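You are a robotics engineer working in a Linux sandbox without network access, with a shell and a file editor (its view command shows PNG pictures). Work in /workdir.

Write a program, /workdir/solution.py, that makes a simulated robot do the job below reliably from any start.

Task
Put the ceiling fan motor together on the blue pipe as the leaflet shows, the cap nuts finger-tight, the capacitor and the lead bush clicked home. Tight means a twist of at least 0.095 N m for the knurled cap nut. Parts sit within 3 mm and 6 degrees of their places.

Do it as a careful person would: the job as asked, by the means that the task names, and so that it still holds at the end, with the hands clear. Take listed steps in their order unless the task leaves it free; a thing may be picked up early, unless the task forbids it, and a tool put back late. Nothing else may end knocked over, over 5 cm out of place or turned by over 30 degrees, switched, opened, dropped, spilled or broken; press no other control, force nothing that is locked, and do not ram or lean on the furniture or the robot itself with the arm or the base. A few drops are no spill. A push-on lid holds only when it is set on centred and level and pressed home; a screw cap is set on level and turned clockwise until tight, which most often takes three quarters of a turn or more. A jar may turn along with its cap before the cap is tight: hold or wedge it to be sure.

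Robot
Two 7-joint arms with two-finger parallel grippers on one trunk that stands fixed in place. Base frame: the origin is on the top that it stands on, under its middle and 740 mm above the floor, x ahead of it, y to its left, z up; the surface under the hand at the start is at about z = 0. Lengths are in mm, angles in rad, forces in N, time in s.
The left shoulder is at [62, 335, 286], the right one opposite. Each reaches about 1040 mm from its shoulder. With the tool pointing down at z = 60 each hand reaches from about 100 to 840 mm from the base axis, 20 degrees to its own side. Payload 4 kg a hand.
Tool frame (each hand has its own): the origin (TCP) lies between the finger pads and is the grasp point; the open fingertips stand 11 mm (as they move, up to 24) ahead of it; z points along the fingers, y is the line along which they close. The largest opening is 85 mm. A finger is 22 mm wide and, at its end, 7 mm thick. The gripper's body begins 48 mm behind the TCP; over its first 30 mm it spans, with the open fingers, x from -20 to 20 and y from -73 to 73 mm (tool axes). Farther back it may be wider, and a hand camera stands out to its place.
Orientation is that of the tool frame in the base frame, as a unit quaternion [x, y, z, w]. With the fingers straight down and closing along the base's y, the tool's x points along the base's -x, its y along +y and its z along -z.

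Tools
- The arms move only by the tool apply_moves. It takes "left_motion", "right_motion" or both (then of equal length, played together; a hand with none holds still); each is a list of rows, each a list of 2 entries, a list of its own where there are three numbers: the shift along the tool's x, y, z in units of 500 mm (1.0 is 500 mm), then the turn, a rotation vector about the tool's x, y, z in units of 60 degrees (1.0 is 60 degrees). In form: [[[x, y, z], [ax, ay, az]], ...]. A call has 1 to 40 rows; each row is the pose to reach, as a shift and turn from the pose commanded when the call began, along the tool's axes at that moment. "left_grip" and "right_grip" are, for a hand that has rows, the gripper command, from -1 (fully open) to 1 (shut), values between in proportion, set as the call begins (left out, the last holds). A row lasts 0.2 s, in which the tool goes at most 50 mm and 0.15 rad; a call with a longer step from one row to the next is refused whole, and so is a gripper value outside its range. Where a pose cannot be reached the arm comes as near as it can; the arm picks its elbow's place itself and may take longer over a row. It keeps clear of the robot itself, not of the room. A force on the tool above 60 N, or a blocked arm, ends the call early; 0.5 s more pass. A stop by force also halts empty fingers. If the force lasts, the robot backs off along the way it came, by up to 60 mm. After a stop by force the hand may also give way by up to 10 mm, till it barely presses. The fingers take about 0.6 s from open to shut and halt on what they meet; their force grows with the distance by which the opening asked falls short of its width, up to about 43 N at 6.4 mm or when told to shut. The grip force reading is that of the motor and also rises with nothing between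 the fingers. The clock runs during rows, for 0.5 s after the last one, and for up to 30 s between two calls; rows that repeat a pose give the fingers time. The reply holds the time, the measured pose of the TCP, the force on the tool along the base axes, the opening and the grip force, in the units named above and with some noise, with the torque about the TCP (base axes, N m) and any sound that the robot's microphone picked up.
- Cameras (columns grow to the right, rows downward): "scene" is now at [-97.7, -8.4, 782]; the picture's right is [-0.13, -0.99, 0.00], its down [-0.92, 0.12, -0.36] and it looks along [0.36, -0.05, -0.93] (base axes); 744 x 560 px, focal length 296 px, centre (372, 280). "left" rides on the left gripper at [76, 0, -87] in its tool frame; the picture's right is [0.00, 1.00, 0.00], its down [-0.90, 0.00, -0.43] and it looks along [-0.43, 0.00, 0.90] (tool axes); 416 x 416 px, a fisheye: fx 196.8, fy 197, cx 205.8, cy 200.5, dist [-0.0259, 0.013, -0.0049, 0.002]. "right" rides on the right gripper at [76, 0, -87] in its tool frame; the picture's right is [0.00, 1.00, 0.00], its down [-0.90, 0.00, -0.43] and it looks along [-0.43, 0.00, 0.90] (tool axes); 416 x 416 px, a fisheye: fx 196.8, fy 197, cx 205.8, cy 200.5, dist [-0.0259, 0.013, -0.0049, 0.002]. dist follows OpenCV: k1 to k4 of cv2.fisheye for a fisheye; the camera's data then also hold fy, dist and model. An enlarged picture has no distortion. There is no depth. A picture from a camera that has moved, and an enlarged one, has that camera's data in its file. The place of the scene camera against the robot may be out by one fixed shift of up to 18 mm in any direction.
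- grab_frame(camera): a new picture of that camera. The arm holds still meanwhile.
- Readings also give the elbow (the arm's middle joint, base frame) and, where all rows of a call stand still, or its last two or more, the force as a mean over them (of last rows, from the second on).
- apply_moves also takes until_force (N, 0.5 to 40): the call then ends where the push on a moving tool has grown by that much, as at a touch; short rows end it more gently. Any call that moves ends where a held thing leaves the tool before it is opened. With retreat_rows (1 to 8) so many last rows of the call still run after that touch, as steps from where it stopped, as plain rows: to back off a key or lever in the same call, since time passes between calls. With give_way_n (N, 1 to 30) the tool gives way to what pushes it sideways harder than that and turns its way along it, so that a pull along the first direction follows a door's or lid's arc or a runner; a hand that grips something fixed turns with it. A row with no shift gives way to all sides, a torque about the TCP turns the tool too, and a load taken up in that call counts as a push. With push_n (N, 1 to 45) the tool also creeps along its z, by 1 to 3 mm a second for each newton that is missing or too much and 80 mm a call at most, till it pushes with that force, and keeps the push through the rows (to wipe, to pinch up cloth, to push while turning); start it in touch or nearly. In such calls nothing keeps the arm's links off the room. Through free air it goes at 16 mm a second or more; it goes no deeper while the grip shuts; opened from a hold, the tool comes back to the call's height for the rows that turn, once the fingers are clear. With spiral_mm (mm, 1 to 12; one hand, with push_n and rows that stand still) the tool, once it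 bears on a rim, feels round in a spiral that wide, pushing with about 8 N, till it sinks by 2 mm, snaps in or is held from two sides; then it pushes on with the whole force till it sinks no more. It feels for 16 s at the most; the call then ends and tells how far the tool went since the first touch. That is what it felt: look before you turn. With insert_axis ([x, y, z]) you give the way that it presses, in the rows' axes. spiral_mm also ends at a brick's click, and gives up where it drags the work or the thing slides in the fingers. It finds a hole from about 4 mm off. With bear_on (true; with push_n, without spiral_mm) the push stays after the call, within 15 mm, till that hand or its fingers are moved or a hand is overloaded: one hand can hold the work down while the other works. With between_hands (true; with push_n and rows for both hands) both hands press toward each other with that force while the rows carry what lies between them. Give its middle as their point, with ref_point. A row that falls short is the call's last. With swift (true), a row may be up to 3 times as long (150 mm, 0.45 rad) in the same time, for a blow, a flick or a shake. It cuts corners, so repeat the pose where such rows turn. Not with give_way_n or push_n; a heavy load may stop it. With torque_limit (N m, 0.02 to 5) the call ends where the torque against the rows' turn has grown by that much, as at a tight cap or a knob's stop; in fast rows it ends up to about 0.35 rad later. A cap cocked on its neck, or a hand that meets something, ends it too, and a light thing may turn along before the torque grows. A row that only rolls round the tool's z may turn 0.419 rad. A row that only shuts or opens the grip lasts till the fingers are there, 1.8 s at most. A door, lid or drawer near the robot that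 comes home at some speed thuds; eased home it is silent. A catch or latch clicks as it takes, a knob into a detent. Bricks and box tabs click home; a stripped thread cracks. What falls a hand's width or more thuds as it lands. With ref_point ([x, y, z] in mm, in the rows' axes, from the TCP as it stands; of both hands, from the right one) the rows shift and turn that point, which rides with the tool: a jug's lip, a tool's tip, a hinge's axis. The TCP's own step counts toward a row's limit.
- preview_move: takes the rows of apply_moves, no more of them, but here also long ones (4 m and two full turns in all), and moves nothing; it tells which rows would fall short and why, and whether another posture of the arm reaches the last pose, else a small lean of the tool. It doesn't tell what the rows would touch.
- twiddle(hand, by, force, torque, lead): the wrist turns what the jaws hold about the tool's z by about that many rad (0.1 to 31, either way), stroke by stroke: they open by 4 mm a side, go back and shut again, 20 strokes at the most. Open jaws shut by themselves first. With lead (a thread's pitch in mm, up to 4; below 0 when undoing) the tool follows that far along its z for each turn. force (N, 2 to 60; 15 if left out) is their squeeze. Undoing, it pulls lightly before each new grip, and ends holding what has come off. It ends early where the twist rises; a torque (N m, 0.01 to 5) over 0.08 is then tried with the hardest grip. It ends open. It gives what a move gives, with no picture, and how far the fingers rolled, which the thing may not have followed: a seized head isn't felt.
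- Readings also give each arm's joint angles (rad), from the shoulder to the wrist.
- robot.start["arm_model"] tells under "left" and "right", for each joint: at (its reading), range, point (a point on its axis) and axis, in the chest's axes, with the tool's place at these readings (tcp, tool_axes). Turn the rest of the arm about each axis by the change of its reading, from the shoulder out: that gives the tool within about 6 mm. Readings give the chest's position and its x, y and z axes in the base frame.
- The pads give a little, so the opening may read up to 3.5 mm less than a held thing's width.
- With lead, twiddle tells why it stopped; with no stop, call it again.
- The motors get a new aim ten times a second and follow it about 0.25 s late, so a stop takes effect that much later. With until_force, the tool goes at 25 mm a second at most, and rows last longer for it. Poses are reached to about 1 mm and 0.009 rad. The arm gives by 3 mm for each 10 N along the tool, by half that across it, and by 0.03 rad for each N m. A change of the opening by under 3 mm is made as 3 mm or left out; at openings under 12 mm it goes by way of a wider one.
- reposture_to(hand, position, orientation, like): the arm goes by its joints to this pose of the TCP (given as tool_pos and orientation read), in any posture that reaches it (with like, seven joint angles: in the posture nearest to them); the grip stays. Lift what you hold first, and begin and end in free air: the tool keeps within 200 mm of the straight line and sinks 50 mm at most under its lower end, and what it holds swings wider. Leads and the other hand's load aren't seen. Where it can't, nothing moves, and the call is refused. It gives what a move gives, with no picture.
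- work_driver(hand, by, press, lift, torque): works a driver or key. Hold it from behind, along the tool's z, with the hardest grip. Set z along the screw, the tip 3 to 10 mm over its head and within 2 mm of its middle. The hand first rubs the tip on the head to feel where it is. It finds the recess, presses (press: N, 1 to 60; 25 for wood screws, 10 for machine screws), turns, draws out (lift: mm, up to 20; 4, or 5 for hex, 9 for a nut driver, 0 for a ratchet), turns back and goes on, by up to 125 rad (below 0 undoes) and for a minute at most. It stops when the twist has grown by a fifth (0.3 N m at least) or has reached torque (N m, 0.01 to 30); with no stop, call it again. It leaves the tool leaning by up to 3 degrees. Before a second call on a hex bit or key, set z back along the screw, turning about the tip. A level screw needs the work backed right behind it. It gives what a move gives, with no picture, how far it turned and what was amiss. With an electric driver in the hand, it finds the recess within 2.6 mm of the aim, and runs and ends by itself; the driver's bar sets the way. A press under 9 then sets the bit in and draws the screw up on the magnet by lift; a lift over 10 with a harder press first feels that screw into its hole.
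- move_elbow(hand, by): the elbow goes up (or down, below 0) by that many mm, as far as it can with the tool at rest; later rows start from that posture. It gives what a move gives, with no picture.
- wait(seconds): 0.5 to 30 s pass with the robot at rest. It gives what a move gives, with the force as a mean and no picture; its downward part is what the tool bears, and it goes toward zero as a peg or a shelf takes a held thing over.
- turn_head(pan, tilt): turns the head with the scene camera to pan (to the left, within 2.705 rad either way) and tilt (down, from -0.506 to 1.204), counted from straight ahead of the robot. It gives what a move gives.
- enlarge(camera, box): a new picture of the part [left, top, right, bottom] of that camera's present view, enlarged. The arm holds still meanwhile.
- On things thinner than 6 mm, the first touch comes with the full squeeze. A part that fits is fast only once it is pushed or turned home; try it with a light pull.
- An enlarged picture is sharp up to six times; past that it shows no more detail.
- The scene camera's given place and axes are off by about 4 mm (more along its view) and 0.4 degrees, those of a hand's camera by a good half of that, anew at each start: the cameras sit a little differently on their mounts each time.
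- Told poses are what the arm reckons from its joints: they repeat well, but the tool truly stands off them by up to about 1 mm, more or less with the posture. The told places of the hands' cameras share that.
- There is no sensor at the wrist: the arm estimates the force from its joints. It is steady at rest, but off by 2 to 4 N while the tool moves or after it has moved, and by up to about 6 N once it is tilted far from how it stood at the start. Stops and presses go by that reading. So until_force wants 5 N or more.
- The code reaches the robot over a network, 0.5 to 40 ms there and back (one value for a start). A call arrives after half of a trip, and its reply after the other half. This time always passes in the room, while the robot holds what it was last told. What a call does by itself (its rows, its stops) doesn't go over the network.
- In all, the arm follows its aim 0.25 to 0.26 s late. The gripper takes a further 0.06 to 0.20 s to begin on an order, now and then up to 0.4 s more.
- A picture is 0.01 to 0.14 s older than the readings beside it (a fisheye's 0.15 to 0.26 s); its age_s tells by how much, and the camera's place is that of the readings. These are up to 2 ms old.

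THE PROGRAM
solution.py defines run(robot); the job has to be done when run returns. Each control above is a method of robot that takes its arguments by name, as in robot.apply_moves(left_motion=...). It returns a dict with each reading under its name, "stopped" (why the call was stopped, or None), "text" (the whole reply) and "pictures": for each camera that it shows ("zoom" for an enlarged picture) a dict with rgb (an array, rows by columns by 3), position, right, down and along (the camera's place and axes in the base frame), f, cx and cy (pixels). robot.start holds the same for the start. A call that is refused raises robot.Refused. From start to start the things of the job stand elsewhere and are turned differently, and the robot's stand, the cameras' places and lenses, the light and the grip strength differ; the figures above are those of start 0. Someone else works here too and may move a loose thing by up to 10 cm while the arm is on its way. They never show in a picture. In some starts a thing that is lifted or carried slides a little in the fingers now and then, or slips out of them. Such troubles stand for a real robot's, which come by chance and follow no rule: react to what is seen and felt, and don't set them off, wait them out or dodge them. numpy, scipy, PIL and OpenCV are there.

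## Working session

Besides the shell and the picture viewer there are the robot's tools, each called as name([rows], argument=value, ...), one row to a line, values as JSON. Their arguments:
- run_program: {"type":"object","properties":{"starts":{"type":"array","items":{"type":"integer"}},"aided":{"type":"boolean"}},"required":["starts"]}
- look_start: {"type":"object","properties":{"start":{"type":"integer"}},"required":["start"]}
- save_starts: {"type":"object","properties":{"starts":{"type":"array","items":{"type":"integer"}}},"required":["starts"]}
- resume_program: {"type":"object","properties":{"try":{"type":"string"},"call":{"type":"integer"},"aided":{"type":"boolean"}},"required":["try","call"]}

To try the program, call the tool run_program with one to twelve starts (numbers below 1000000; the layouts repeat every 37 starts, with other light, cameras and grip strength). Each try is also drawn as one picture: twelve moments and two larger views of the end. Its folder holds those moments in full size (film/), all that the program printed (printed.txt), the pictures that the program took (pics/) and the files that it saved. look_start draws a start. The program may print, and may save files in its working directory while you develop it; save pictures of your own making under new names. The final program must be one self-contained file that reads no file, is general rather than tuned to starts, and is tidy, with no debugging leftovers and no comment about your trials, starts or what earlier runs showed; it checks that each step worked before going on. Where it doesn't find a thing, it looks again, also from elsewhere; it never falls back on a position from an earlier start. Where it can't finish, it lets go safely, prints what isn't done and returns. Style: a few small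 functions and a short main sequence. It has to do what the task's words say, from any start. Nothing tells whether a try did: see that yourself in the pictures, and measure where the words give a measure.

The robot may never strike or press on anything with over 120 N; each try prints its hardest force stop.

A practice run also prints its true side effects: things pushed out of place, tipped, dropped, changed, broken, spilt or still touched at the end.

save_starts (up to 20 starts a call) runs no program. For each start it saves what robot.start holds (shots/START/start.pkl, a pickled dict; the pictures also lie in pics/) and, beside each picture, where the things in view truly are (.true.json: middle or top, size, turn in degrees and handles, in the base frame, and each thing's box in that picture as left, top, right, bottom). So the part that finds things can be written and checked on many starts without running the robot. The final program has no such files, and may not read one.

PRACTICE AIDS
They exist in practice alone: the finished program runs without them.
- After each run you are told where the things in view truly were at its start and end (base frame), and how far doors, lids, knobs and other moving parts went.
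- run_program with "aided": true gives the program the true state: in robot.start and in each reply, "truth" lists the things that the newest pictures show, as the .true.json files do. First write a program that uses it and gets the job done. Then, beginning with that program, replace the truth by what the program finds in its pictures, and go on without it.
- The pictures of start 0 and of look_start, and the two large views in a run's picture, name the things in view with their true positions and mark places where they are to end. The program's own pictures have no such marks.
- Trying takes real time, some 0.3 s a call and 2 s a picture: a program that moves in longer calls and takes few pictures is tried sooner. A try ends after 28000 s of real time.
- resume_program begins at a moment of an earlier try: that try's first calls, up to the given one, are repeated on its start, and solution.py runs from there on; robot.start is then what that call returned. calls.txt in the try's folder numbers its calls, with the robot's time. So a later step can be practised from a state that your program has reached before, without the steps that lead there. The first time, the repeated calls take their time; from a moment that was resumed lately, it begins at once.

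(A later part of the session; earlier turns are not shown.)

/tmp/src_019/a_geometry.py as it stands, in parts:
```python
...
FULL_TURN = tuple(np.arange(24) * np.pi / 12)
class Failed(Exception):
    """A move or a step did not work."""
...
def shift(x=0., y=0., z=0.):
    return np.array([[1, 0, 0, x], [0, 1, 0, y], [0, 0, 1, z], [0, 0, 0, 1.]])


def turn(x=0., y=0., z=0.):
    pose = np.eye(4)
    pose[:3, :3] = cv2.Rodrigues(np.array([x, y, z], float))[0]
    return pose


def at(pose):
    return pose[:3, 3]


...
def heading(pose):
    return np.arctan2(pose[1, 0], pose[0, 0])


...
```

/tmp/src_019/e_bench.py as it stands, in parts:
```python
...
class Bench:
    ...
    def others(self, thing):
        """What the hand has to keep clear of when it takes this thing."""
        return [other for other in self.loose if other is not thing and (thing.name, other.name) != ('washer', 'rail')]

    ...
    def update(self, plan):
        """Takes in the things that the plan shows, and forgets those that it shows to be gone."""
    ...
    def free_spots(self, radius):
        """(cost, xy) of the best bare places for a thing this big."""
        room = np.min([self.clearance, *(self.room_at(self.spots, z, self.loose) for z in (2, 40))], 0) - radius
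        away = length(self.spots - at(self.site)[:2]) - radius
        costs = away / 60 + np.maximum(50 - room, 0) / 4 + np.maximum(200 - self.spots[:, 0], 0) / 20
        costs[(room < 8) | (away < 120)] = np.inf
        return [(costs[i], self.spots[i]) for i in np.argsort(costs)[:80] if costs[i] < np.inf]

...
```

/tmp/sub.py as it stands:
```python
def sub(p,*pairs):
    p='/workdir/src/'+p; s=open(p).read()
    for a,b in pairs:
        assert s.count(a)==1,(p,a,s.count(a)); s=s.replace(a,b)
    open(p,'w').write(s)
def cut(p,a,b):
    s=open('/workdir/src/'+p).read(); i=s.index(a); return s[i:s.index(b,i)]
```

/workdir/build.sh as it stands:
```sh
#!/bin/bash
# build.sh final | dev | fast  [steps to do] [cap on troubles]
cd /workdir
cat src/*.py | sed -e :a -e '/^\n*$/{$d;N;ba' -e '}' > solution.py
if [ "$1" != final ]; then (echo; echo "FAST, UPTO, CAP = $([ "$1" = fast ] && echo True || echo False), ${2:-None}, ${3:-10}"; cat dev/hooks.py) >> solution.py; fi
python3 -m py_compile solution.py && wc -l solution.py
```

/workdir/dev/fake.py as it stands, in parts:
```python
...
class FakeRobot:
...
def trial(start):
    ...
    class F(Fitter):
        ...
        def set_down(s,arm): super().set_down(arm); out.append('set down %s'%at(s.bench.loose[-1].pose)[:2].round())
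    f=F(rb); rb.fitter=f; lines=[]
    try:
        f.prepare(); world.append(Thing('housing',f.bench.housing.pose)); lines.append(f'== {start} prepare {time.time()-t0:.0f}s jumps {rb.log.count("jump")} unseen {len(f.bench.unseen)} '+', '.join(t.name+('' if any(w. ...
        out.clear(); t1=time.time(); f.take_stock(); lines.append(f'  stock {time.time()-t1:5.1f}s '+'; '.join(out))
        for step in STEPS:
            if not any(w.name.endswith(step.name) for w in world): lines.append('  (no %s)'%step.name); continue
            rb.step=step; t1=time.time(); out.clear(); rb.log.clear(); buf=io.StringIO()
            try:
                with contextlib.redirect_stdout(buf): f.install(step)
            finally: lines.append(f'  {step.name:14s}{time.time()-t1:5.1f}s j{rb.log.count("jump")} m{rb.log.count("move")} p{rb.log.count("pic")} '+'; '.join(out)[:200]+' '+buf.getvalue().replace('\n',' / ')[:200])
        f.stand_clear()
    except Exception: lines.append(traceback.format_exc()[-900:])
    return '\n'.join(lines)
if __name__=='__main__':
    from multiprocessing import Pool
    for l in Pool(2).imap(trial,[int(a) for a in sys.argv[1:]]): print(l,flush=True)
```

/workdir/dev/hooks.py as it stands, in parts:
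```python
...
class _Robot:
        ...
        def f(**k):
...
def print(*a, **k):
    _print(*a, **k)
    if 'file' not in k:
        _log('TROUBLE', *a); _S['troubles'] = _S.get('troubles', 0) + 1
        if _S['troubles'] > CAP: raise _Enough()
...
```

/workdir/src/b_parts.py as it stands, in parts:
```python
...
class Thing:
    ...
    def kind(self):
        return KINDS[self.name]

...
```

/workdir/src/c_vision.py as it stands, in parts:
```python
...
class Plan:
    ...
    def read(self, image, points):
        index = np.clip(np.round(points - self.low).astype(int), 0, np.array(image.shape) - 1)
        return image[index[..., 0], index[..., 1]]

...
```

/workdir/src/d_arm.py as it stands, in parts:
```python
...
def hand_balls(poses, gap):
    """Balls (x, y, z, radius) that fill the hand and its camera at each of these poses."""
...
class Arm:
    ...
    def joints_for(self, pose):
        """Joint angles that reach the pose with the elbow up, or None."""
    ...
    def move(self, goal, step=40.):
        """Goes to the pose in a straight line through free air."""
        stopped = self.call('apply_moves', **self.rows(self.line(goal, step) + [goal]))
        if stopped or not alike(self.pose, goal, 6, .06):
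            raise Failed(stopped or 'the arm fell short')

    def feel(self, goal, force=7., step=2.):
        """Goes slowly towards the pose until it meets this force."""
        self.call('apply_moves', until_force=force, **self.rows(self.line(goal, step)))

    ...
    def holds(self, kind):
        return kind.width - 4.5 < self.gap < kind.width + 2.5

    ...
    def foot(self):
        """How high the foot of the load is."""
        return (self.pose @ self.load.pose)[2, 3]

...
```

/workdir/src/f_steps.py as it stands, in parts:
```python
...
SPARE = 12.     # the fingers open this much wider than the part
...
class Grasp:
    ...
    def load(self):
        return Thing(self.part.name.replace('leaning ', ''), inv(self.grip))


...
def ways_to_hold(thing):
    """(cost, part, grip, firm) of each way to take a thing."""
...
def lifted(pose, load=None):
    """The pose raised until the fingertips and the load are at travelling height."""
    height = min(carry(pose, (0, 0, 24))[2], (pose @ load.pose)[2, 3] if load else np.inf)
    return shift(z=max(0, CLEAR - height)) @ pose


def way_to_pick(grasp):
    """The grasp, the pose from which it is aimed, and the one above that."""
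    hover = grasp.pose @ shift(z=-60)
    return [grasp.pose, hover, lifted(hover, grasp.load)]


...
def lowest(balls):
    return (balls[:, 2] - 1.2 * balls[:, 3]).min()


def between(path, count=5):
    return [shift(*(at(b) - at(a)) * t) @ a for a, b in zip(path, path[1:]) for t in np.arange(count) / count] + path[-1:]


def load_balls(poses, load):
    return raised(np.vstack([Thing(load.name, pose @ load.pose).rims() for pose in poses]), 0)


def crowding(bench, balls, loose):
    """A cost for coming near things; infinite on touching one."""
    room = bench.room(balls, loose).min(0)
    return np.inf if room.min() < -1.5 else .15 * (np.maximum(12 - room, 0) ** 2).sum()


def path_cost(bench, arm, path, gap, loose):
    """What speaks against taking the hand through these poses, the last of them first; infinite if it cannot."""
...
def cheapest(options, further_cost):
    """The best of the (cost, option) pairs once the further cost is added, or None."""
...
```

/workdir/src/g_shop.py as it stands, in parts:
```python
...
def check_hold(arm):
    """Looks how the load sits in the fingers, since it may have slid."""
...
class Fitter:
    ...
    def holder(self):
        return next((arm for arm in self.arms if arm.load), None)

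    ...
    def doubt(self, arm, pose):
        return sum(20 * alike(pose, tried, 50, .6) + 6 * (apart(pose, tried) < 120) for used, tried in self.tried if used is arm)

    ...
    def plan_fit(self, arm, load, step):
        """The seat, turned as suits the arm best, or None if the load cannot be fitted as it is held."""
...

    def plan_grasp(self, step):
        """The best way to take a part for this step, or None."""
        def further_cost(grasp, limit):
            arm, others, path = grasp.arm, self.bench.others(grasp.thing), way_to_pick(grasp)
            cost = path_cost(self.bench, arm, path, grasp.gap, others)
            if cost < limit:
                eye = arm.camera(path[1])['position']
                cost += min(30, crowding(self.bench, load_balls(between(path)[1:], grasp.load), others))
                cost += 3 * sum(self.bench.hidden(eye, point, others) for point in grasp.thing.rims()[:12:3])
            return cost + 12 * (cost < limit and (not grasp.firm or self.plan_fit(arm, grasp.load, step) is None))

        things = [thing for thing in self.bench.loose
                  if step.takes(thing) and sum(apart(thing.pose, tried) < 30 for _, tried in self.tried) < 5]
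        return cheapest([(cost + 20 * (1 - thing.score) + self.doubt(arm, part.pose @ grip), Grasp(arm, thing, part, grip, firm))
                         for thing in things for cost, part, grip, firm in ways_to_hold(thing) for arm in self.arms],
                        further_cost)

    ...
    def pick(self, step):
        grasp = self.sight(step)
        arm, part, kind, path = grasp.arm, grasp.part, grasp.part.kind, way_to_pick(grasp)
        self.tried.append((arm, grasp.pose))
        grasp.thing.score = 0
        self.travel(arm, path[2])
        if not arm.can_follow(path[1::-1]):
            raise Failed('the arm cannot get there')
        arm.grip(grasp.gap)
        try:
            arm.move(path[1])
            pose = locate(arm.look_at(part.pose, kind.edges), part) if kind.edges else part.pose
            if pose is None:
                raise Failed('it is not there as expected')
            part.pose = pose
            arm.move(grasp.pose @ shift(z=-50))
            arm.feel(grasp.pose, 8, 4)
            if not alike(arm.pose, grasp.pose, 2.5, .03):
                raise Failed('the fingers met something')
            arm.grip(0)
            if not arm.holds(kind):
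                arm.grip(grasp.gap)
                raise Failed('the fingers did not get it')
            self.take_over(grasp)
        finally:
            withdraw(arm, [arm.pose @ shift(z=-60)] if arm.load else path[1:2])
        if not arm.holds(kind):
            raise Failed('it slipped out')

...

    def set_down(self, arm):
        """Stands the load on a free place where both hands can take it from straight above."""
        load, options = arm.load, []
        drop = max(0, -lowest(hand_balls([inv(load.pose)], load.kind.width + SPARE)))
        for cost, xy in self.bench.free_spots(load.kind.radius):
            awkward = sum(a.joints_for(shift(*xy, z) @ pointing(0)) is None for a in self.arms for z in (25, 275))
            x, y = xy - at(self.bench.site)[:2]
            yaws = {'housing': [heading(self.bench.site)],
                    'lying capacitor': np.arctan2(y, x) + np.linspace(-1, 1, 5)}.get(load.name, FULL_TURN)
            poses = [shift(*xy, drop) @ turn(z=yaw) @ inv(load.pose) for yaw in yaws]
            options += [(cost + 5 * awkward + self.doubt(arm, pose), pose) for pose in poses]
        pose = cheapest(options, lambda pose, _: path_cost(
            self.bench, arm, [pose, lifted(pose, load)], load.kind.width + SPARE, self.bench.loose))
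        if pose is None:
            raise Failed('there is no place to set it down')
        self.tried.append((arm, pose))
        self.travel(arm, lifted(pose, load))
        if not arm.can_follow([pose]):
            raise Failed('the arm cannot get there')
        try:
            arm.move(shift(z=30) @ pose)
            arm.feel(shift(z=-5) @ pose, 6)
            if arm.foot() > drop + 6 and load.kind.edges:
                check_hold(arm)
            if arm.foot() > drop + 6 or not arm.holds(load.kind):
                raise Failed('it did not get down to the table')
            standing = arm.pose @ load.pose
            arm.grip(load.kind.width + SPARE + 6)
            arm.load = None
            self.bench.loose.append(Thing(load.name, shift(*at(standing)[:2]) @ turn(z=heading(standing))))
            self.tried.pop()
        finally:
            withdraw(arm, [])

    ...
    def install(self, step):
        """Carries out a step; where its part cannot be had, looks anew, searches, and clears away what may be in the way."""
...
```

```bash
cd /workdir; sed -n 80,125p dev/fake.py; cat > /tmp/f13.py <<'E'
import sys; sys.argv=['x']
src=open('/workdir/dev/fake.py').read()
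src=src.replace("with contextlib.redirect_stdout(buf): f.install(step)","""if step.name=='capacitor':
                globals().update(F=f,STEP=step,RB=rb); return
            if step.name in('washer','nut'): continue
            with contextlib.redirect_stdout(buf): f.install(step)""")
exec(src[:src.index('if __name__')] if 'if __name__' in src else src[:src.rindex('from multiprocessing')])
trial(13)
for k in range(2):
    RB.step=STEP; F.pick(STEP); arm=F.holder(); print(arm.side,arm.load.name)
    if arm.load.name=='capacitor': break
    F.set_down(arm)
th=[t for t in F.bench.loose if t.part=='capacitor'][0]; print(at(th.pose),np.degrees(heading(th.pose)), at(F.bench.site))
for cost,part,grip,firm in ways_to_hold(th):
    if part.name=='capacitor':
        for arm in F.arms:
            g=Grasp(arm,th,part,grip,firm); path=way_to_pick(g); o=F.bench.others(th)
            print(round(cost,1),arm.side,path_cost(F.bench,arm,path,g.gap,o),crowding(F.bench,load_balls(between(path)[1:],g.load),o),F.plan_fit(arm,g.load,STEP) is None,[arm.joints_for(p) for p in path[:1]])
E
OMP_NUM_THREADS=1 python3 /tmp/f13.py 2>&1 | tail -20
```

```text
            return [(.9,t.pose.copy()) for t in world if t.kind is kind and t.name!='housing' and (abs(at(t.pose)[:2]-(s.low+s.high)/2)<140).all()]
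    Plan=FakePlan
    shows_dark_end=lambda *a:True
    refine=lambda views,pose,*a:(pose,.9)
    fit=lambda model,spread,reach:(model(np.zeros(len(spread))) and np.zeros(len(spread)),.9)
    turned_to_studs=lambda views,pose,*a:pose@turn(z=.1)
    tilted_stator=lambda views,pose:pose@turn(.3 if start==9 else 0)
    class F(Fitter):
        def table_plan(s):
            for arm in s.arms: park(s.bench,arm)
            s.head=d['cam']; out.append('SURVEY'); return real
        def look_into(s,p,arms=()):
            super().look_into(p,arms); a=s.at_work(); arms or out.append('look %d,%d %s(%d,%d)'%(*p[0,:2],a.side[0],*at(a.pose)[:2]))
        def handle(s,step): rb.step=step; super().handle(step)
        def take_over(s,g):
            out.append(f'{g.arm.side[0]} pick {g.thing.name} lean {np.degrees(np.arccos(-g.pose[2,2])):.0f}'+' EDGE'*(not g.firm)+' swing %.1f'%g.arm.joints_for(g.pose)[0]); super().take_over(g)
        def set_down(s,arm): super().set_down(arm); out.append('set down %s'%at(s.bench.loose[-1].pose)[:2].round())
    f=F(rb); rb.fitter=f; lines=[]
    try:
        f.prepare(); world.append(Thing('housing',f.bench.housing.pose)); lines.append(f'== {start} prepare {time.time()-t0:.0f}s jumps {rb.log.count("jump")} unseen {len(f.bench.unseen)} '+', '.join(t.name+('' if any(w.name==t.name and apart(w.pose,t.pose)<35 for w in world) else '(FALSE %d,%d)'%tuple(at(t.pose)[:2])) for t in f.bench.loose if not any(w.name==t.name and apart(w.pose,t.pose)<35 for w in world))+' missing: '+', '.join(w.name for w in world if w.name!='housing' and not any(w.name==t.name and apart(w.pose,t.pose)<35 for t in f.bench.loose)))
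        out.clear(); t1=time.time(); f.take_stock(); lines.append(f'  stock {time.time()-t1:5.1f}s '+'; '.join(out))
        for step in STEPS:
            if not any(w.name.endswith(step.name) for w in world): lines.append('  (no %s)'%step.name); continue
            rb.step=step; t1=time.time(); out.clear(); rb.log.clear(); buf=io.StringIO()
            try:
                with contextlib.redirect_stdout(buf): f.install(step)
            finally: lines.append(f'  {step.name:14s}{time.time()-t1:5.1f}s j{rb.log.count("jump")} m{rb.log.count("move")} p{rb.log.count("pic")} '+'; '.join(out)[:200]+' '+buf.getvalue().replace('\n',' / ')[:200])
        f.stand_clear()
    except Exception: lines.append(traceback.format_exc()[-900:])
    return '\n'.join(lines)
if __name__=='__main__':
    from multiprocessing import Pool
    for l in Pool(2).imap(trial,[int(a) for a in sys.argv[1:]]): print(l,flush=True)
Traceback (most recent call last):
  File "/tmp/f13.py", line 7, in <module>
    exec(src[:src.index('if __name__')] if 'if __name__' in src else src[:src.rindex('from multiprocessing')])
    ~~~~^^^^^^^^^^^^^^^^^^^^^^^^^^^^^^^^^^^^^^^^^^^^^^^^^^^^^^^^^^^^^^^^^^^^^^^^^^^^^^^^^^^^^^^^^^^^^^^^^^^^^^
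  File "<string>", line 106
    globals().update(F=f,STEP=step,RB=rb); return
    ^^^^^^^
IndentationError: expected an indented block after 'if' statement on line 105
```

```bash
cd /workdir; sed -i 's/^                globals().update/                    globals().update/; s/^            if step.name in(/                if step.name in(/; s/^            with contextlib/                with contextlib/' /tmp/f13.py; OMP_NUM_THREADS=1 python3 /tmp/f13.py 2>&1 | tail -20
```

```text
left lying capacitor
left lying capacitor
[ 342.29 -271.61    0.  ] -135.70397055803542 [268.19  89.64   0.  ]
0.0 left inf 0.0 True [array([-1.32,  1.38,  0.  ,  0.37,  0.38,  1.62,  1.03])]
0.0 right inf 0.0 True [None]
0.8 left inf 0.0 True [None]
0.8 right inf 0.0 True [None]
1.6 left inf 0.0 True [None]
1.6 right inf 0.0 True [None]
40.8 left 0.41501776161499626 0.0 True [array([-0.92,  1.08,  0.  ,  1.08, -0.53,  0.99, -1.4 ])]
40.8 right 3.041522014003368 0.0 True [array([ 0.39,  0.74,  0.  ,  1.98, -0.22,  0.85, -0.21])]
41.7 left 0.4278832709292956 0.0 True [array([-0.85,  1.11,  0.  ,  1.1 , -0.73,  1.03, -1.19])]
41.7 right 3.035107924449317 0.0 True [array([ 0.43,  0.85,  0.  ,  1.82, -0.23,  1.06, -0.18])]
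42.5 left inf 0.0 True [array([-0.78,  1.17,  0.  ,  1.1 , -0.9 ,  1.1 , -1.03])]
42.5 right inf 0.0 True [array([ 0.45,  0.97,  0.  ,  1.68, -0.23,  1.25, -0.16])]
```

```bash
cd /workdir; cat > /tmp/e3.py <<'E'
exec(open('/tmp/sub.py').read())
sub('g_shop.py',
(cut('g_shop.py','    def set_down(self, arm):',"        if pose is None:\n            raise Failed('there is no place"),'''    def set_down(self, arm):
        load, pose = arm.load, self.plan_rest(arm, arm.load)
'''),
("""        try:
            arm.move(shift(z=30) @ pose)
            arm.feel(shift(z=-5) @ pose, 6)
            if arm.foot() > drop + 6 and load.kind.edges:
                check_hold(arm)
            if arm.foot() > drop + 6 or not arm.holds(load.kind):
""","""        try:
            highest = (pose @ load.pose)[2, 3] + 6
            arm.move(shift(z=30) @ pose)
            arm.feel(shift(z=-5) @ pose, 6)
            if arm.foot() > highest and load.kind.edges:
                check_hold(arm)
            if arm.foot() > highest or not arm.holds(load.kind):
"""),
("    def plan_grasp(self, step):",'''    def plan_rest(self, arm, load):
        """The tool pose that stands the load on a free place where both hands can take it again, or None."""
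        bench, gap = self.bench, load.kind.width + SPARE
        release = shift(z=max(0, -lowest(hand_balls([inv(load.pose)], gap)))) @ inv(load.pose)
        _, part, grip, _ = min(ways_to_hold(Thing(load.name, np.eye(4))), key=lambda way: way[0])

        def further_cost(place, limit):
            cost = path_cost(bench, arm, [place @ release, lifted(place @ release, load)], gap, bench.loose)
            if cost > limit:
                return cost
            again = [path_cost(bench, other, [place @ part.pose @ grip, lifted(place @ part.pose @ grip)], gap, bench.loose)
                     for other in self.arms]
            return cost + min(*again, 40) + min(max(again), 20) / 4

        yaws = [heading(bench.site)] if load.name == 'housing' else FULL_TURN[::2]
        places = [(cost, shift(*xy) @ turn(z=yaw)) for cost, xy in bench.free_spots(load.kind.radius) for yaw in yaws]
        place = cheapest([(cost + self.doubt(arm, place @ release), place) for cost, place in places], further_cost)
        return None if place is None else place @ release

    def plan_grasp(self, step):'''))
E
python3 /tmp/e3.py; ./build.sh dev None 12; time OMP_NUM_THREADS=1 python3 dev/fake.py 0 13 9 16 7 6 2>&1 | grep -E "==|set down|Error|Failed|stock"
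```

```text
1563 solution.py
== 0 prepare 18s jumps 18 unseen 901  missing: nut, nut
  stock   4.1s look 404,23 l(447,23); look 374,-186 l(358,-158); look 124,-366 l(195,-324); look 134,353 l(171,375); look 194,-456 r(231,-477); look 204,443 r(204,360); look 424,-86 r(396,-101); look 104,-526 r(147,-525); look 104,503 r(205,328); look 104,-16 r(120,-43); look 664,-336 r(591,-377); look 344,-326 r(312,-325); r pick housing lean 0 swing 0.9; set down [ 459. -456.]; look 336,-12 r(320,-40); r pick nut lean 20 EDGE swing 0.9; set down [259. 119.]; look 336,-12 r(320,-40); r pick housing lean 0 swing -0.3
  nut             1.8s j8 m28 p7 l pick nut lean 43 swing 0.5; set down [259. 119.]; r pick nut lean 0 swing 1.2 
  capacitor       1.4s j10 m40 p8 r pick lying capacitor lean 0 swing 0.4; set down [234. 294.]; r pick lying capacitor lean 25 swing 1.1; set down [234.  94.]; r pick capacitor lean 0 swing 1.2 
== 13 prepare 17s jumps 18 unseen 809 rest(FALSE 308,-106) missing: washer, nut
  stock   0.2s look 337,123 r(309,107); look 117,373 r(188,331)
  nut             3.5s j6 m28 p7 l pick nut lean 43 swing 0.9; set down [ 392. -147.]; l pick nut lean 0 swing -1.0 
  nut             3.7s j7 m28 p7 l pick nut lean 43 swing -2.5; set down [392. -72.]; l pick nut lean 0 swing -0.9 
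  nut             3.2s j8 m28 p7 r pick nut lean 20 swing 1.5; set down [392. -47.]; r pick nut lean 0 swing 0.7 
  capacitor       1.6s j12 m40 p8 l pick lying capacitor lean 0 swing -1.3; set down [ 342. -272.]; l pick lying capacitor lean 25 swing -1.0; set down [ 342. -272.]; l pick capacitor lean 0 swing -1.1 
  bush            2.4s j8 m28 p7 r pick bush lean 43 swing 1.2; set down [ 392. -147.]; r pick bush lean 0 swing 0.5 
== 9 prepare 15s jumps 18 unseen 857  missing: black bearing, spacer
  stock   3.2s look 459,114 r(433,98); look 129,364 r(200,323); look 209,464 r(209,382); look 409,-55 r(383,-71); look 409,174 r(394,147); look 519,104 r(481,126); look 449,54 r(423,38); look 99,504 l(138,526); look 189,574 l(163,558); look 529,84 l(502,99); look 139,-365 l(180,-294); look 539,-95 l(523,-68); l pick housing lean 0 swing -0.6; set down [630. 504.]; look 383,100 l(383,131); l pick spacer lean 10 swing -0.6; set down [255.  29.]; look 383,100 l(383,131); l pick housing lean 0 swing 0.3
  nut             1.5s j6 m27 p7 r pick nut lean 20 swing 1.3; set down [255.  54.]; r pick nut lean 0 swing 1.1 
  capacitor       0.8s j9 m26 p7 r pick lying capacitor lean 25 swing 1.2; set down [255.  54.]; r pick capacitor lean 0 swing 1.1 
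  bush            2.6s j5 m28 p7 r pick bush lean 10 swing 0.8; set down [230.  29.]; r pick bush lean 0 swing 1.1 
== 16 prepare 14s jumps 18 unseen 475 rest(FALSE 338,-86) missing: 
  stock   1.8s look 606,-83 l(590,-56); look 616,-3 l(588,-19); look 796,-313 r(724,-272); look 536,-123 r(520,-96); look 886,-383 r(785,-208); look 386,-73 r(358,-89); look 356,136 r(340,109); look 626,-143 r(598,-159); look 136,-383 l(177,-312); look 626,106 l(599,122); look 336,166 l(309,182); look 316,186 l(289,202); l pick housing lean 0 swing -0.7; set down [421. 241.]; look 538,-45 l(538,-14); l pick housing lean 0 swing -0.2
  clip            0.7s j6 m27 p7 l pick clip lean 43 swing -1.1; set down [421. 241.]; l pick clip lean 0 swing -0.2 
  capacitor       1.2s j8 m40 p8 l pick lying capacitor lean 0 swing -1.4; set down [421.  91.]; l pick lying capacitor lean 25 swing -0.8; set down [421.  91.]; l pick capacitor lean 0 swing -0.6 
== 7 prepare 15s jumps 18 unseen 878 rest(FALSE 417,-109) missing: 
  stock   0.0s 
  nut             3.2s j5 m28 p7 r pick nut lean 10 swing 1.2; set down [230.  24.]; r pick nut lean 0 swing 1.1 
  nut             1.7s j9 m28 p7 l pick nut lean 43 swing 0.2; set down [330. -76.]; l pick nut lean 0 swing -1.0 
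  capacitor       0.8s j7 m27 p7 r pick lying capacitor lean 25 swing 0.5; set down [205.  74.]; r pick capacitor lean 0 swing 1.2 
== 6 prepare 17s jumps 18 unseen 824 rest(FALSE 369,-239) missing: spacer
  stock   0.2s look 401,-74 l(374,-59); look 381,15 l(354,0); look 211,-384 l(210,-301)
  nut             2.3s j5 m28 p7 l pick nut lean 10 swing -1.3; set down [331. 116.]; l pick nut lean 0 swing -0.7 
  capacitor       0.7s j10 m27 p7 l pick lying capacitor lean 25 swing -1.0; set down [331. 116.]; l pick capacitor lean 0 swing -0.7 
real	1m36.853s
user	3m2.214s
sys	0m5.753s
```

run_program(starts=[1,3,5,6,7,10,11,12], aided=true)

```text
start 1: the program ran to its end; ended at 1743 s after 639 calls; force stops 0; side effects: none; picture: runs/020_start1/film.png
truly, at the start (base frame, mm): black-sealed bearing middle [523.0, -357.0, 5.0], turned -133.0 degrees; rewound fan stator middle [364.0, -159.0, 59.0], turned -2.0 degrees; brass spacer middle [196.0, -40.0, 5.0], turned 164.0 degrees; blue-sealed bearing middle [274.0, 98.0, 6.0], turned 101.0 degrees; brown top cover middle [443.0, 362.0, 12.0], turned -99.0 degrees; red fibre washer middle [300.0, 386.0, 17.0], turned -89.0 degrees; red fibre washer middle [301.0, 346.0, 17.0], turned -89.0 degrees; red fibre washer middle [302.0, 306.0, 17.0], turned -89.0 degrees; red fibre washer middle [302.0, 266.0, 17.0], turned -89.0 degrees; capacitor clip middle [153.0, -120.0, 8.0], turned 15.0 degrees; knurled cap nut middle [242.0, 432.0, 8.0], turned -150.0 degrees; knurled cap nut middle [199.0, 133.0, 8.0], turned -29.0 degrees; knurled cap nut middle [350.0, -4.0, 8.0], turned -102.0 degrees; knurled cap nut middle [224.0, 34.0, 8.0], turned 3.0 degrees; white running capacitor middle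 [526.0, -98.0, 14.0], turned -22.0 degrees; black lead bush middle [502.0, -31.0, 7.0], turned -88.0 degrees
truly, at the end (base frame, mm): black-sealed bearing middle [385.0, 95.0, 49.0], turned -74.0 degrees; rewound fan stator middle [384.0, 95.0, 104.0], turned 72.0 degrees; brass spacer middle [385.0, 95.0, 86.0], turned -162.0 degrees; blue-sealed bearing middle [384.0, 95.0, 96.0], turned 140.0 degrees; brown top cover middle [384.0, 95.0, 95.0], turned -90.0 degrees; red fibre washer middle [438.0, 149.0, 88.0], turned -136.0 degrees; red fibre washer middle [331.0, 148.0, 88.0], turned 133.0 degrees; red fibre washer middle [332.0, 41.0, 88.0], turned -136.0 degrees; red fibre washer middle [438.0, 42.0, 88.0], turned -45.0 degrees; capacitor clip middle [385.0, 76.0, 119.0], turned -89.0 degrees; knurled cap nut middle [438.0, 148.0, 97.0], turned -171.0 degrees; knurled cap nut middle [331.0, 148.0, 97.0], turned -143.0 degrees; knurled cap nut middle [332.0, 42.0, 97.0], turned -123.0 degrees; knurled cap nut middle [438.0, 42.0, 97.0], turned 8.0 degrees; white running capacitor middle [385.0, 63.0, 139.0], turned -102.0 degrees; black lead bush middle [384.0, 95.0, 160.0], turned -23.0 degrees
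stator: it is not there as expected

start 3: the program ran to its end; ended at 1021 s after 494 calls; force stops 0; side effects: none; picture: runs/020_start3/film.png
truly, at the start (base frame, mm): black-sealed bearing middle [436.0, -275.0, 5.0], turned 68.0 degrees; rewound fan stator middle [230.0, -294.0, 59.0], turned -148.0 degrees; brass spacer middle [531.0, -316.0, 5.0], turned 150.0 degrees; blue-sealed bearing middle [238.0, 76.0, 6.0], turned 94.0 degrees; brown top cover middle [448.0, 196.0, 12.0], turned -97.0 degrees; red fibre washer middle [228.0, 292.0, 17.0], turned -68.0 degrees; red fibre washer middle [243.0, 254.0, 17.0], turned -68.0 degrees; red fibre washer middle [258.0, 217.0, 17.0], turned -68.0 degrees; red fibre washer middle [273.0, 180.0, 17.0], turned -68.0 degrees; capacitor clip middle [330.0, -146.0, 8.0], turned -76.0 degrees; knurled cap nut middle [300.0, 100.0, 8.0], turned 37.0 degrees; knurled cap nut middle [456.0, 340.0, 8.0], turned -177.0 degrees; knurled cap nut middle [132.0, 275.0, 8.0], turned 38.0 degrees; knurled cap nut middle [273.0, -31.0, 8.0], turned 100.0 degrees; white running capacitor middle [391.0, -363.0, 14.0], turned -113.0 degrees; black lead bush middle [205.0, -85.0, 7.0], turned -8.0 degrees
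truly, at the end (base frame, mm): black-sealed bearing middle [385.0, -5.0, 49.0], turned 145.0 degrees; rewound fan stator middle [385.0, -5.0, 104.0], turned -174.0 degrees; brass spacer middle [385.0, -5.0, 86.0], turned -163.0 degrees; blue-sealed bearing middle [385.0, -5.0, 96.0], turned 90.0 degrees; brown top cover middle [385.0, -4.0, 95.0], turned -180.0 degrees; red fibre washer middle [438.0, -58.0, 89.0], turned 134.0 degrees; red fibre washer middle [332.0, 48.0, 89.0], turned -44.0 degrees; red fibre washer middle [504.0, -139.0, 7.0], turned -154.0 degrees; red fibre washer middle [331.0, -58.0, 89.0], turned -137.0 degrees; capacitor clip middle [330.0, -146.0, 8.0], turned -76.0 degrees; knurled cap nut middle [300.0, 100.0, 8.0], turned 37.0 degrees; knurled cap nut middle [132.0, 275.0, 8.0], turned 38.0 degrees; knurled cap nut middle [273.0, -31.0, 8.0], turned 100.0 degrees; white running capacitor middle [391.0, -363.0, 14.0], turned -113.0 degrees; black lead bush middle [205.0, -85.0, 7.0], turned -8.0 degrees
cover: it did not go down into its place
washer: it did not go down into its place
washer: the fingers did not get it
washer: it is not there as expected
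washer: it is not there as expected
washer: it is not there as expected
Stopped, since no washer was found where it can be taken. Not fitted: washer, nut, nut, nut, nut, clip, capacitor, bush

start 5: the program ran to its end; ended at 2062 s after 733 calls; force stops 0; side effects: none; picture: runs/020_start5/film.png
truly, at the start (base frame, mm): rewound fan stator middle [248.0, -60.0, 59.0], turned 60.0 degrees; brass spacer middle [454.0, -107.0, 5.0], turned -83.0 degrees; blue-sealed bearing middle [410.0, 55.0, 6.0], turned -95.0 degrees; brown top cover middle [391.0, 358.0, 12.0], turned -85.0 degrees; red fibre washer middle [220.0, 435.0, 17.0], turned -81.0 degrees; red fibre washer middle [226.0, 395.0, 17.0], turned -81.0 degrees; red fibre washer middle [232.0, 356.0, 17.0], turned -81.0 degrees; red fibre washer middle [239.0, 316.0, 17.0], turned -81.0 degrees; capacitor clip middle [366.0, -170.0, 8.0], turned -64.0 degrees; knurled cap nut middle [199.0, 246.0, 8.0], turned 158.0 degrees; knurled cap nut middle [349.0, 486.0, 8.0], turned -79.0 degrees; knurled cap nut middle [51.0, 213.0, 8.0], turned -105.0 degrees; knurled cap nut middle [243.0, 43.0, 8.0], turned 87.0 degrees; white running capacitor middle [117.0, 45.0, 14.0], turned 96.0 degrees; black lead bush middle [166.0, -150.0, 7.0], turned -29.0 degrees; stator rest middle [355.0, -81.0, 13.0], turned -86.0 degrees
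truly, at the end (base frame, mm): rewound fan stator middle [334.0, 145.0, 104.0], turned 77.0 degrees; brass spacer middle [334.0, 145.0, 86.0], turned -42.0 degrees; brown top cover middle [333.0, 144.0, 95.0], turned -175.0 degrees; red fibre washer middle [285.0, 87.0, 89.0], turned -106.0 degrees; red fibre washer middle [383.0, 201.0, 89.0], turned -133.0 degrees; red fibre washer middle [277.0, 193.0, 89.0], turned 157.0 degrees; red fibre washer middle [391.0, 96.0, 88.0], turned -41.0 degrees; capacitor clip middle [366.0, -170.0, 8.0], turned -64.0 degrees; knurled cap nut middle [391.0, 95.0, 97.0], turned -146.0 degrees; knurled cap nut middle [301.0, 177.0, 100.0], turned 179.0 degrees; knurled cap nut middle [276.0, 194.0, 102.0], turned 140.0 degrees; white running capacitor middle [117.0, 45.0, 14.0], turned 96.0 degrees; black lead bush middle [166.0, -150.0, 7.0], turned -29.0 degrees; studded rotor housing middle [334.0, 144.0, 68.0], turned -86.0 degrees; washer rest middle [229.0, 376.0, 8.0], turned -81.0 degrees; stator rest middle [355.0, -81.0, 13.0], turned -86.0 degrees
housing: stopped (left hand): the held thing left the tool; the commanded pose is now the measured one
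black bearing: the fingers did not get it
black bearing: it slipped out
blue bearing: it slipped out
nut: it did not run down tight
nut: it did not run down tight
nut: it did not run down tight
nut: it is not there as expected
nut: it did not go down into its place
nut: it did not go down into its place
nut: it did not run down tight
nut: the fingers did not get it
nut: it did not run down tight

start 6: the program ran to its end; ended at 1527 s after 533 calls; force stops 0; side effects: none; picture: runs/020_start6/film.png
truly, at the start (base frame, mm): black-sealed bearing middle [190.0, -225.0, 5.0], turned 15.0 degrees; rewound fan stator middle [192.0, -329.0, 59.0], turned 160.0 degrees; brass spacer middle [213.0, -462.0, 5.0], turned -157.0 degrees; blue-sealed bearing middle [90.0, -39.0, 6.0], turned 73.0 degrees; brown top cover middle [484.0, 265.0, 12.0], turned 95.0 degrees; red fibre washer middle [186.0, 177.0, 17.0], turned -104.0 degrees; red fibre washer middle [177.0, 138.0, 17.0], turned -104.0 degrees; red fibre washer middle [167.0, 99.0, 17.0], turned -104.0 degrees; red fibre washer middle [157.0, 61.0, 17.0], turned -104.0 degrees; capacitor clip middle [420.0, -361.0, 8.0], turned -178.0 degrees; knurled cap nut middle [280.0, -175.0, 8.0], turned 132.0 degrees; knurled cap nut middle [243.0, -99.0, 8.0], turned -178.0 degrees; knurled cap nut middle [225.0, 230.0, 8.0], turned 115.0 degrees; knurled cap nut middle [220.0, -56.0, 8.0], turned 70.0 degrees; white running capacitor middle [473.0, -133.0, 14.0], turned -122.0 degrees; black lead bush middle [180.0, -122.0, 7.0], turned 168.0 degrees
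truly, at the end (base frame, mm): black-sealed bearing middle [335.0, -55.0, 49.0], turned 14.0 degrees; rewound fan stator middle [335.0, -55.0, 104.0], turned 137.0 degrees; brass spacer middle [335.0, -55.0, 86.0], turned -33.0 degrees; blue-sealed bearing middle [335.0, -55.0, 96.0], turned -18.0 degrees; brown top cover middle [335.0, -55.0, 95.0], turned 89.0 degrees; red fibre washer middle [389.0, -2.0, 88.0], turned -136.0 degrees; red fibre washer middle [282.0, -108.0, 88.0], turned -136.0 degrees; red fibre washer middle [282.0, -1.0, 88.0], turned -43.0 degrees; red fibre washer middle [388.0, -109.0, 88.0], turned -47.0 degrees; capacitor clip middle [336.0, -74.0, 119.0], turned -88.0 degrees; knurled cap nut middle [282.0, -1.0, 97.0], turned 42.0 degrees; knurled cap nut middle [388.0, -109.0, 97.0], turned -49.0 degrees; knurled cap nut middle [281.0, -108.0, 97.0], turned 97.0 degrees; white running capacitor middle [336.0, -87.0, 139.0], turned -154.0 degrees; black lead bush middle [335.0, -55.0, 160.0], turned 157.0 degrees
nut: the fingers did not get it

start 7: the program ran to its end; ended at 1603 s after 574 calls; force stops 0; side effects: none; picture: runs/020_start7/film.png
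truly, at the start (base frame, mm): black-sealed bearing middle [499.0, -5.0, 5.0], turned -71.0 degrees; rewound fan stator middle [300.0, -204.0, 59.0], turned -160.0 degrees; brass spacer middle [430.0, -234.0, 5.0], turned -94.0 degrees; blue-sealed bearing middle [436.0, -371.0, 6.0], turned -2.0 degrees; brown top cover middle [470.0, 342.0, 12.0], turned -6.0 degrees; red fibre washer middle [284.0, 409.0, 17.0], turned -105.0 degrees; red fibre washer middle [274.0, 371.0, 17.0], turned -105.0 degrees; red fibre washer middle [264.0, 332.0, 17.0], turned -105.0 degrees; red fibre washer middle [253.0, 293.0, 17.0], turned -105.0 degrees; capacitor clip middle [600.0, -222.0, 8.0], turned -149.0 degrees; knurled cap nut middle [285.0, 79.0, 8.0], turned -130.0 degrees; knurled cap nut middle [159.0, 353.0, 8.0], turned 148.0 degrees; knurled cap nut middle [261.0, -36.0, 8.0], turned 54.0 degrees; knurled cap nut middle [310.0, 198.0, 8.0], turned -25.0 degrees; white running capacitor middle [522.0, -193.0, 14.0], turned 87.0 degrees; black lead bush middle [71.0, 196.0, 7.0], turned -85.0 degrees
truly, at the end (base frame, mm): black-sealed bearing middle [385.0, 95.0, 49.0], turned -73.0 degrees; rewound fan stator middle [385.0, 95.0, 104.0], turned -153.0 degrees; brass spacer middle [385.0, 95.0, 86.0], turned -65.0 degrees; blue-sealed bearing middle [385.0, 96.0, 96.0], turned 60.0 degrees; brown top cover middle [385.0, 95.0, 95.0], turned -90.0 degrees; red fibre washer middle [439.0, 149.0, 88.0], turned -135.0 degrees; red fibre washer middle [331.0, 148.0, 88.0], turned 136.0 degrees; capacitor clip middle [384.0, 76.0, 119.0], turned -92.0 degrees; knurled cap nut middle [331.0, 42.0, 97.0], turned 140.0 degrees; knurled cap nut middle [438.0,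 149.0, 97.0], turned 105.0 degrees; knurled cap nut middle [331.0, 149.0, 97.0], turned 148.0 degrees; knurled cap nut middle [438.0, 42.0, 97.0], turned 1.0 degrees; white running capacitor middle [384.0, 63.0, 139.0], turned -125.0 degrees; black lead bush middle [385.0, 95.0, 160.0], turned -156.0 degrees
bush: the arm finds no way there
bush: the arm finds no way there

start 10: the program ran to its end; ended at 1701 s after 627 calls; force stops 0; side effects: none; picture: runs/020_start10/film.png
truly, at the start (base frame, mm): black-sealed bearing middle [120.0, 2.0, 5.0], turned -15.0 degrees; rewound fan stator middle [311.0, -213.0, 59.0], turned -29.0 degrees; brass spacer middle [450.0, -42.0, 5.0], turned 77.0 degrees; brown top cover middle [506.0, 428.0, 12.0], turned 98.0 degrees; capacitor clip middle [559.0, -275.0, 8.0], turned -100.0 degrees; knurled cap nut middle [316.0, 348.0, 8.0], turned 98.0 degrees; knurled cap nut middle [280.0, 33.0, 8.0], turned -135.0 degrees; knurled cap nut middle [274.0, 114.0, 8.0], turned 150.0 degrees; white running capacitor middle [507.0, -171.0, 14.0], turned 114.0 degrees; black lead bush middle [141.0, -112.0, 7.0], turned -151.0 degrees; studded rotor housing middle [385.0, 95.0, 68.0], turned -90.0 degrees; stator rest middle [371.0, -129.0, 13.0], turned -88.0 degrees; washer rest middle [320.0, 236.0, 8.0], turned -94.0 degrees; motor leaflet middle [664.0, 96.0, 133.0], turned -92.0 degrees
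truly, at the end (base frame, mm): black-sealed bearing middle [384.0, 94.0, 49.0], turned 0.0 degrees; rewound fan stator middle [384.0, 94.0, 104.0], turned -29.0 degrees; brown top cover middle [385.0, 94.0, 95.0], turned 91.0 degrees; red fibre washer middle [331.0, 148.0, 88.0], turned -47.0 degrees; red fibre washer middle [438.0, 148.0, 88.0], turned -134.0 degrees; capacitor clip middle [385.0, 75.0, 119.0], turned -88.0 degrees; knurled cap nut middle [438.0, 148.0, 97.0], turned 44.0 degrees; knurled cap nut middle [331.0, 148.0, 97.0], turned -35.0 degrees; knurled cap nut middle [438.0, 41.0, 97.0], turned -79.0 degrees; knurled cap nut middle [331.0, 41.0, 97.0], turned -169.0 degrees; white running capacitor middle [385.0, 62.0, 139.0], turned -86.0 degrees; black lead bush middle [384.0, 94.0, 160.0], turned -158.0 degrees
spacer: the fingers did not get it

start 11: the program ran to its end; ended at 654 s after 283 calls; force stops 0; side effects: none; picture: runs/020_start11/film.png
truly, at the start (base frame, mm): black-sealed bearing middle [221.0, 141.0, 5.0], turned 150.0 degrees; rewound fan stator middle [198.0, -249.0, 59.0], turned -104.0 degrees; brass spacer middle [485.0, -65.0, 5.0], turned -61.0 degrees; blue-sealed bearing middle [528.0, -367.0, 6.0], turned -142.0 degrees; brown top cover middle [463.0, 241.0, 12.0], turned -107.0 degrees; red fibre washer middle [303.0, 205.0, 17.0], turned -101.0 degrees; red fibre washer middle [288.0, 126.0, 17.0], turned -101.0 degrees; capacitor clip middle [288.0, -130.0, 8.0], turned -33.0 degrees; knurled cap nut middle [181.0, 226.0, 8.0], turned -126.0 degrees; knurled cap nut middle [131.0, 237.0, 8.0], turned 94.0 degrees; knurled cap nut middle [241.0, -13.0, 8.0], turned -162.0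 degrees; white running capacitor middle [430.0, -446.0, 14.0], turned 140.0 degrees; black lead bush middle [350.0, -276.0, 7.0], turned 84.0 degrees; studded rotor housing middle [385.0, -5.0, 68.0], turned -90.0 degrees; stator rest middle [425.0, -205.0, 13.0], turned -90.0 degrees; washer rest middle [300.0, 185.0, 8.0], turned -101.0 degrees
truly, at the end (base frame, mm): black-sealed bearing middle [385.0, -5.0, 49.0], turned 135.0 degrees; rewound fan stator middle [385.0, -5.0, 104.0], turned -122.0 degrees; blue-sealed bearing middle [528.0, -367.0, 6.0], turned -142.0 degrees; brown top cover middle [404.0, 450.0, 12.0], turned -90.0 degrees; red fibre washer middle [303.0, 205.0, 17.0], turned -101.0 degrees; capacitor clip middle [288.0, -130.0, 8.0], turned -33.0 degrees; knurled cap nut middle [181.0, 226.0, 8.0], turned -126.0 degrees; knurled cap nut middle [131.0, 237.0, 8.0], turned 94.0 degrees; knurled cap nut middle [241.0, -13.0, 8.0], turned -162.0 degrees; white running capacitor middle [430.0, -446.0, 14.0], turned 140.0 degrees; black lead bush middle [350.0, -276.0, 7.0], turned 84.0 degrees
stator: it is not to be seen in its place
Stopped, since no stator was found where it can be taken. Not fitted: stator, spacer, blue bearing, cover, washer, washer, washer, washer, nut, nut, nut, nut, clip, capacitor, bush

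start 12: the program ran to its end; ended at 1679 s after 601 calls; force stops 0; side effects: none; picture: runs/020_start12/film.png
truly, at the start (base frame, mm): black-sealed bearing middle [377.0, -234.0, 5.0], turned -17.0 degrees; rewound fan stator middle [202.0, 124.0, 59.0], turned 70.0 degrees; brass spacer middle [428.0, -268.0, 5.0], turned -116.0 degrees; blue-sealed bearing middle [501.0, -158.0, 6.0], turned 176.0 degrees; brown top cover middle [463.0, 288.0, 12.0], turned -92.0 degrees; red fibre washer middle [194.0, 364.0, 17.0], turned -72.0 degrees; red fibre washer middle [206.0, 326.0, 17.0], turned -72.0 degrees; red fibre washer middle [219.0, 288.0, 17.0], turned -72.0 degrees; red fibre washer middle [231.0, 249.0, 17.0], turned -72.0 degrees; capacitor clip middle [321.0, -94.0, 8.0], turned -86.0 degrees; knurled cap nut middle [345.0, 377.0, 8.0], turned -168.0 degrees; knurled cap nut middle [298.0, 430.0, 8.0], turned -134.0 degrees; white running capacitor middle [644.0, -190.0, 14.0], turned 1.0 degrees; black lead bush middle [221.0, -27.0, 7.0], turned 89.0 degrees; studded rotor housing middle [385.0, 95.0, 68.0], turned -90.0 degrees; stator rest middle [425.0, -105.0, 13.0], turned -90.0 degrees
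truly, at the end (base frame, mm): black-sealed bearing middle [385.0, 95.0, 49.0], turned -46.0 degrees; rewound fan stator middle [385.0, 95.0, 104.0], turned 41.0 degrees; brass spacer middle [385.0, 96.0, 86.0], turned -65.0 degrees; blue-sealed bearing middle [385.0, 95.0, 96.0], turned -150.0 degrees; brown top cover middle [385.0, 95.0, 95.0], turned -90.0 degrees; red fibre washer middle [438.0, 148.0, 88.0], turned -134.0 degrees; red fibre washer middle [333.0, 41.0, 88.0], turned -135.0 degrees; red fibre washer middle [439.0, 42.0, 88.0], turned -48.0 degrees; capacitor clip middle [386.0, 76.0, 119.0], turned -88.0 degrees; knurled cap nut middle [331.0, 148.0, 97.0], turned 37.0 degrees; knurled cap nut middle [332.0, 41.0, 97.0], turned 147.0 degrees; knurled cap nut middle [438.0, 149.0, 97.0], turned -78.0 degrees; knurled cap nut middle [439.0, 42.0, 97.0], turned 128.0 degrees; white running capacitor middle [387.0, 63.0, 139.0], turned -117.0 degrees; black lead bush middle [385.0, 95.0, 160.0], turned 113.0 degrees
```

```bash
cd /workdir; grep -n -E "TROUBLE" runs/020_start{3,5,11,7,6,10,1}/log.txt | cut -c1-160; /tmp/L 020_start11 150 215 200 | grep -v "fit measure q 0.[0-3]" | tail -42
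```

```text
runs/020_start3/log.txt:263: 183    360 TROUBLE cover: it did not go down into its place
runs/020_start3/log.txt:429: 296    540 TROUBLE washer: it did not go down into its place
runs/020_start3/log.txt:456: 317    568 TROUBLE washer: the fingers did not get it
runs/020_start3/log.txt:497: 342    621 TROUBLE washer: it is not there as expected
runs/020_start3/log.txt:590: 399    764 TROUBLE washer: it is not there as expected
runs/020_start3/log.txt:682: 455    907 TROUBLE washer: it is not there as expected
runs/020_start3/log.txt:741: 491   1009 TROUBLE Stopped, since no washer was found where it can be taken. Not fitted: washer, nut, nut, nut, nut, clip, capacito
runs/020_start5/log.txt:150:  97    237 TROUBLE housing: stopped (left hand): the held thing left the tool; the commanded pose is now the measured one
runs/020_start5/log.txt:187: 124    285 TROUBLE black bearing: the fingers did not get it
runs/020_start5/log.txt:209: 141    316 TROUBLE black bearing: it slipped out
runs/020_start5/log.txt:457: 309    589 TROUBLE blue bearing: it slipped out
runs/020_start5/log.txt:773: 531   1430 TROUBLE nut: it did not run down tight
runs/020_start5/log.txt:793: 543   1532 TROUBLE nut: it did not run down tight
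runs/020_start5/log.txt:849: 580   1623 TROUBLE nut: it did not run down tight
runs/020_start5/log.txt:883: 601   1667 TROUBLE nut: it is not there as expected
runs/020_start5/log.txt:928: 633   1755 TROUBLE nut: it did not go down into its place
runs/020_start5/log.txt:951: 647   1793 TROUBLE nut: it did not go down into its place
runs/020_start5/log.txt:978: 661   1866 TROUBLE nut: it did not run down tight
runs/020_start5/log.txt:1017: 687   1924 TROUBLE nut: the fingers did not get it
runs/020_start5/log.txt:1097: 733   2062 TROUBLE nut: it did not run down tight
runs/020_start11/log.txt:176: 124    238 TROUBLE stator: it is not to be seen in its place
runs/020_start11/log.txt:429: 280    642 TROUBLE Stopped, since no stator was found where it can be taken. Not fitted: stator, spacer, blue bearing, cover, wash
runs/020_start7/log.txt:748: 512   1508 TROUBLE bush: the arm finds no way there
runs/020_start7/log.txt:761: 517   1526 TROUBLE bush: the arm finds no way there
runs/020_start6/log.txt:558: 384   1127 TROUBLE nut: the fingers did not get it
runs/020_start10/log.txt:303: 207    398 TROUBLE spacer: the fingers did not get it
runs/020_start1/log.txt:118:  87    176 TROUBLE stator: it is not there as expected
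175 . apply l  [462.6 242.4 225.1] F [-0.8  0.5  1.6] gap 85.1  
177 . apply l {'left_grip': -0.34} [462.6 242.4 225.1] F [-0.7  0.5  1.6] gap 57.4  
178 . apply l  [462.5 242.1  94.7] F [-0.5  0.6 -0.9] gap 57.4  
179 fit locate q 0.58 x -0.06 0.05 0.050 0.001 [462.7 242.3 0.1 | tilt 0.0 yaw -16.8] TRUTH wn top cover [463.0, 241.0, 12.0] foot 0.0 tilt 0 yaw -107.0
179 fit locate q 0.59 x -4.33 -1.23 0.052 0.001 [462.7 242.3 0.1 | tilt 0.0 yaw -16.8] TRUTH wn top cover [463.0, 241.0, 12.0] foot 0.0 tilt 0 yaw -107.0
179 fit locate q 0.60 x -1.08 -4.26 0.051 0.001 [462.7 242.3 0.1 | tilt 0.0 yaw -16.8] TRUTH wn top cover [463.0, 241.0, 12.0] foot 0.0 tilt 0 yaw -107.0
179 fit locate q 0.59 x 3.19 -2.98 0.049 0.001 [462.7 242.3 0.0 | tilt 0.0 yaw -16.8] TRUTH wn top cover [463.0, 241.0, 12.0] foot 0.0 tilt 0 yaw -107.0
179 fit locate q 0.58 x 4.20 1.33 0.048 0.001 [462.6 242.3 0.0 | tilt 0.0 yaw -16.8] TRUTH wn top cover [463.0, 241.0, 12.0] foot 0.0 tilt 0 yaw -107.0
179 fit locate q 0.58 x 0.95 4.36 0.049 0.002 [462.7 242.2 0.0 | tilt 0.0 yaw -16.8] TRUTH wn top cover [463.0, 241.0, 12.0] foot 0.0 tilt 0 yaw -107.0
179 fit locate q 0.58 x -3.32 3.08 0.051 0.002 [462.7 242.2 0.1 | tilt 0.0 yaw -16.8] TRUTH wn top cover [463.0, 241.0, 12.0] foot 0.0 tilt 0 yaw -107.0
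180 . apply l  [463.1 242.2  85.1] F [-0.2  0.5 -0.6] gap 57.4  
181 . apply l {'until_force': 8} [462.7 242.   34.7] F [ 0.5 -0.5 -0.2] gap 57.4  
182 . apply l {'left_grip': 1.0} [462.7 242.3  34.7] F [ 1.1 -1.4  0.3] gap 43.7  
183 . apply l  [463.4 242.8  94.5] F [-0.6  0.6 -3.9] gap 43.7  
184 . apply l  [462.7 242.2 224.8] F [ 0.1  0.5 -3.7] gap 43.7  
184 set_down left
185 . repos l  [402.1 450.4 224.9] F [-0.7 -0.8 -3.2] gap 43.7  
187 . apply l  [403.3 449.5  64.6] F [-1.1 -0.7 -2.5] gap 43.7  
188 . apply l {'until_force': 6} [403.2 450.   34.4] F [-0.5  1.9 -1.9] gap 43.7 stopped in row 18 (left hand): the force on the tool changed by as much as was asked; the commanded pose now lies on th
189 . apply l {'left_grip': -0.48} [403.4 449.9  34.5] F [-0.7  0.8  0.8] gap 63.1  
190 . apply l  [401.7 450.7 214.3] F [-0.3 -0.2  0.3] gap 63.1  
190 survey
191 . repos l  [329.4 330.1 339.9] F [-0.7  0.2  0.8] gap 63.1  
192 . repos l  [550.  330.1 620.5] F [-0.2  0.6 -1.5] gap 63.1  
200 handle stator
200 search 
200 look_into [437.7  50.1   5. ]
201 . repos r  [ 329.7 -329.7  339.5] F [1.3 1.7 1.7] gap 84.7  
202 . repos r  [421.2  23.7 214.1] F [1.1 1.6 1. ] gap 84.7  
203 look_into [447.7 -49.9   5. ]
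204 . repos r  [416.3 -49.9 214.6] F [1.5 1.  0.6] gap 84.7  
205 look_into [ 127.7 -369.9    5. ]
206 . repos r  [ 165.4 -391.8  215. ] F [0.2 0.5 1.5] gap 85.1  
207 look_into [137.7 370.1   5. ]
208 . repos r  [ 329.6 -119.4  339.5] F [ 1.2  0.3 -0.5] gap 85.1  
209 . repos r  [178.4 298.6 214.4] F [0.3 2.  1.8] gap 84.7  
210 look_into [407.7 -79.9   5. ]
211 . repos r  [380.9 -63.5 215.3] F [0.8 1.5 0. ] gap 85.1  
212 look_into [ 187.7 -559.9    5. ]
213 . repos r  [ 259.3 -518.9  214.7] F [1.8 1.6 2.2] gap 85.1  
214 look_into [ 457.7 -229.9    5. ]
215 . repos r  [ 442.  -202.6  214.7] F [0.8 1.7 0.4] gap 85.1  
```

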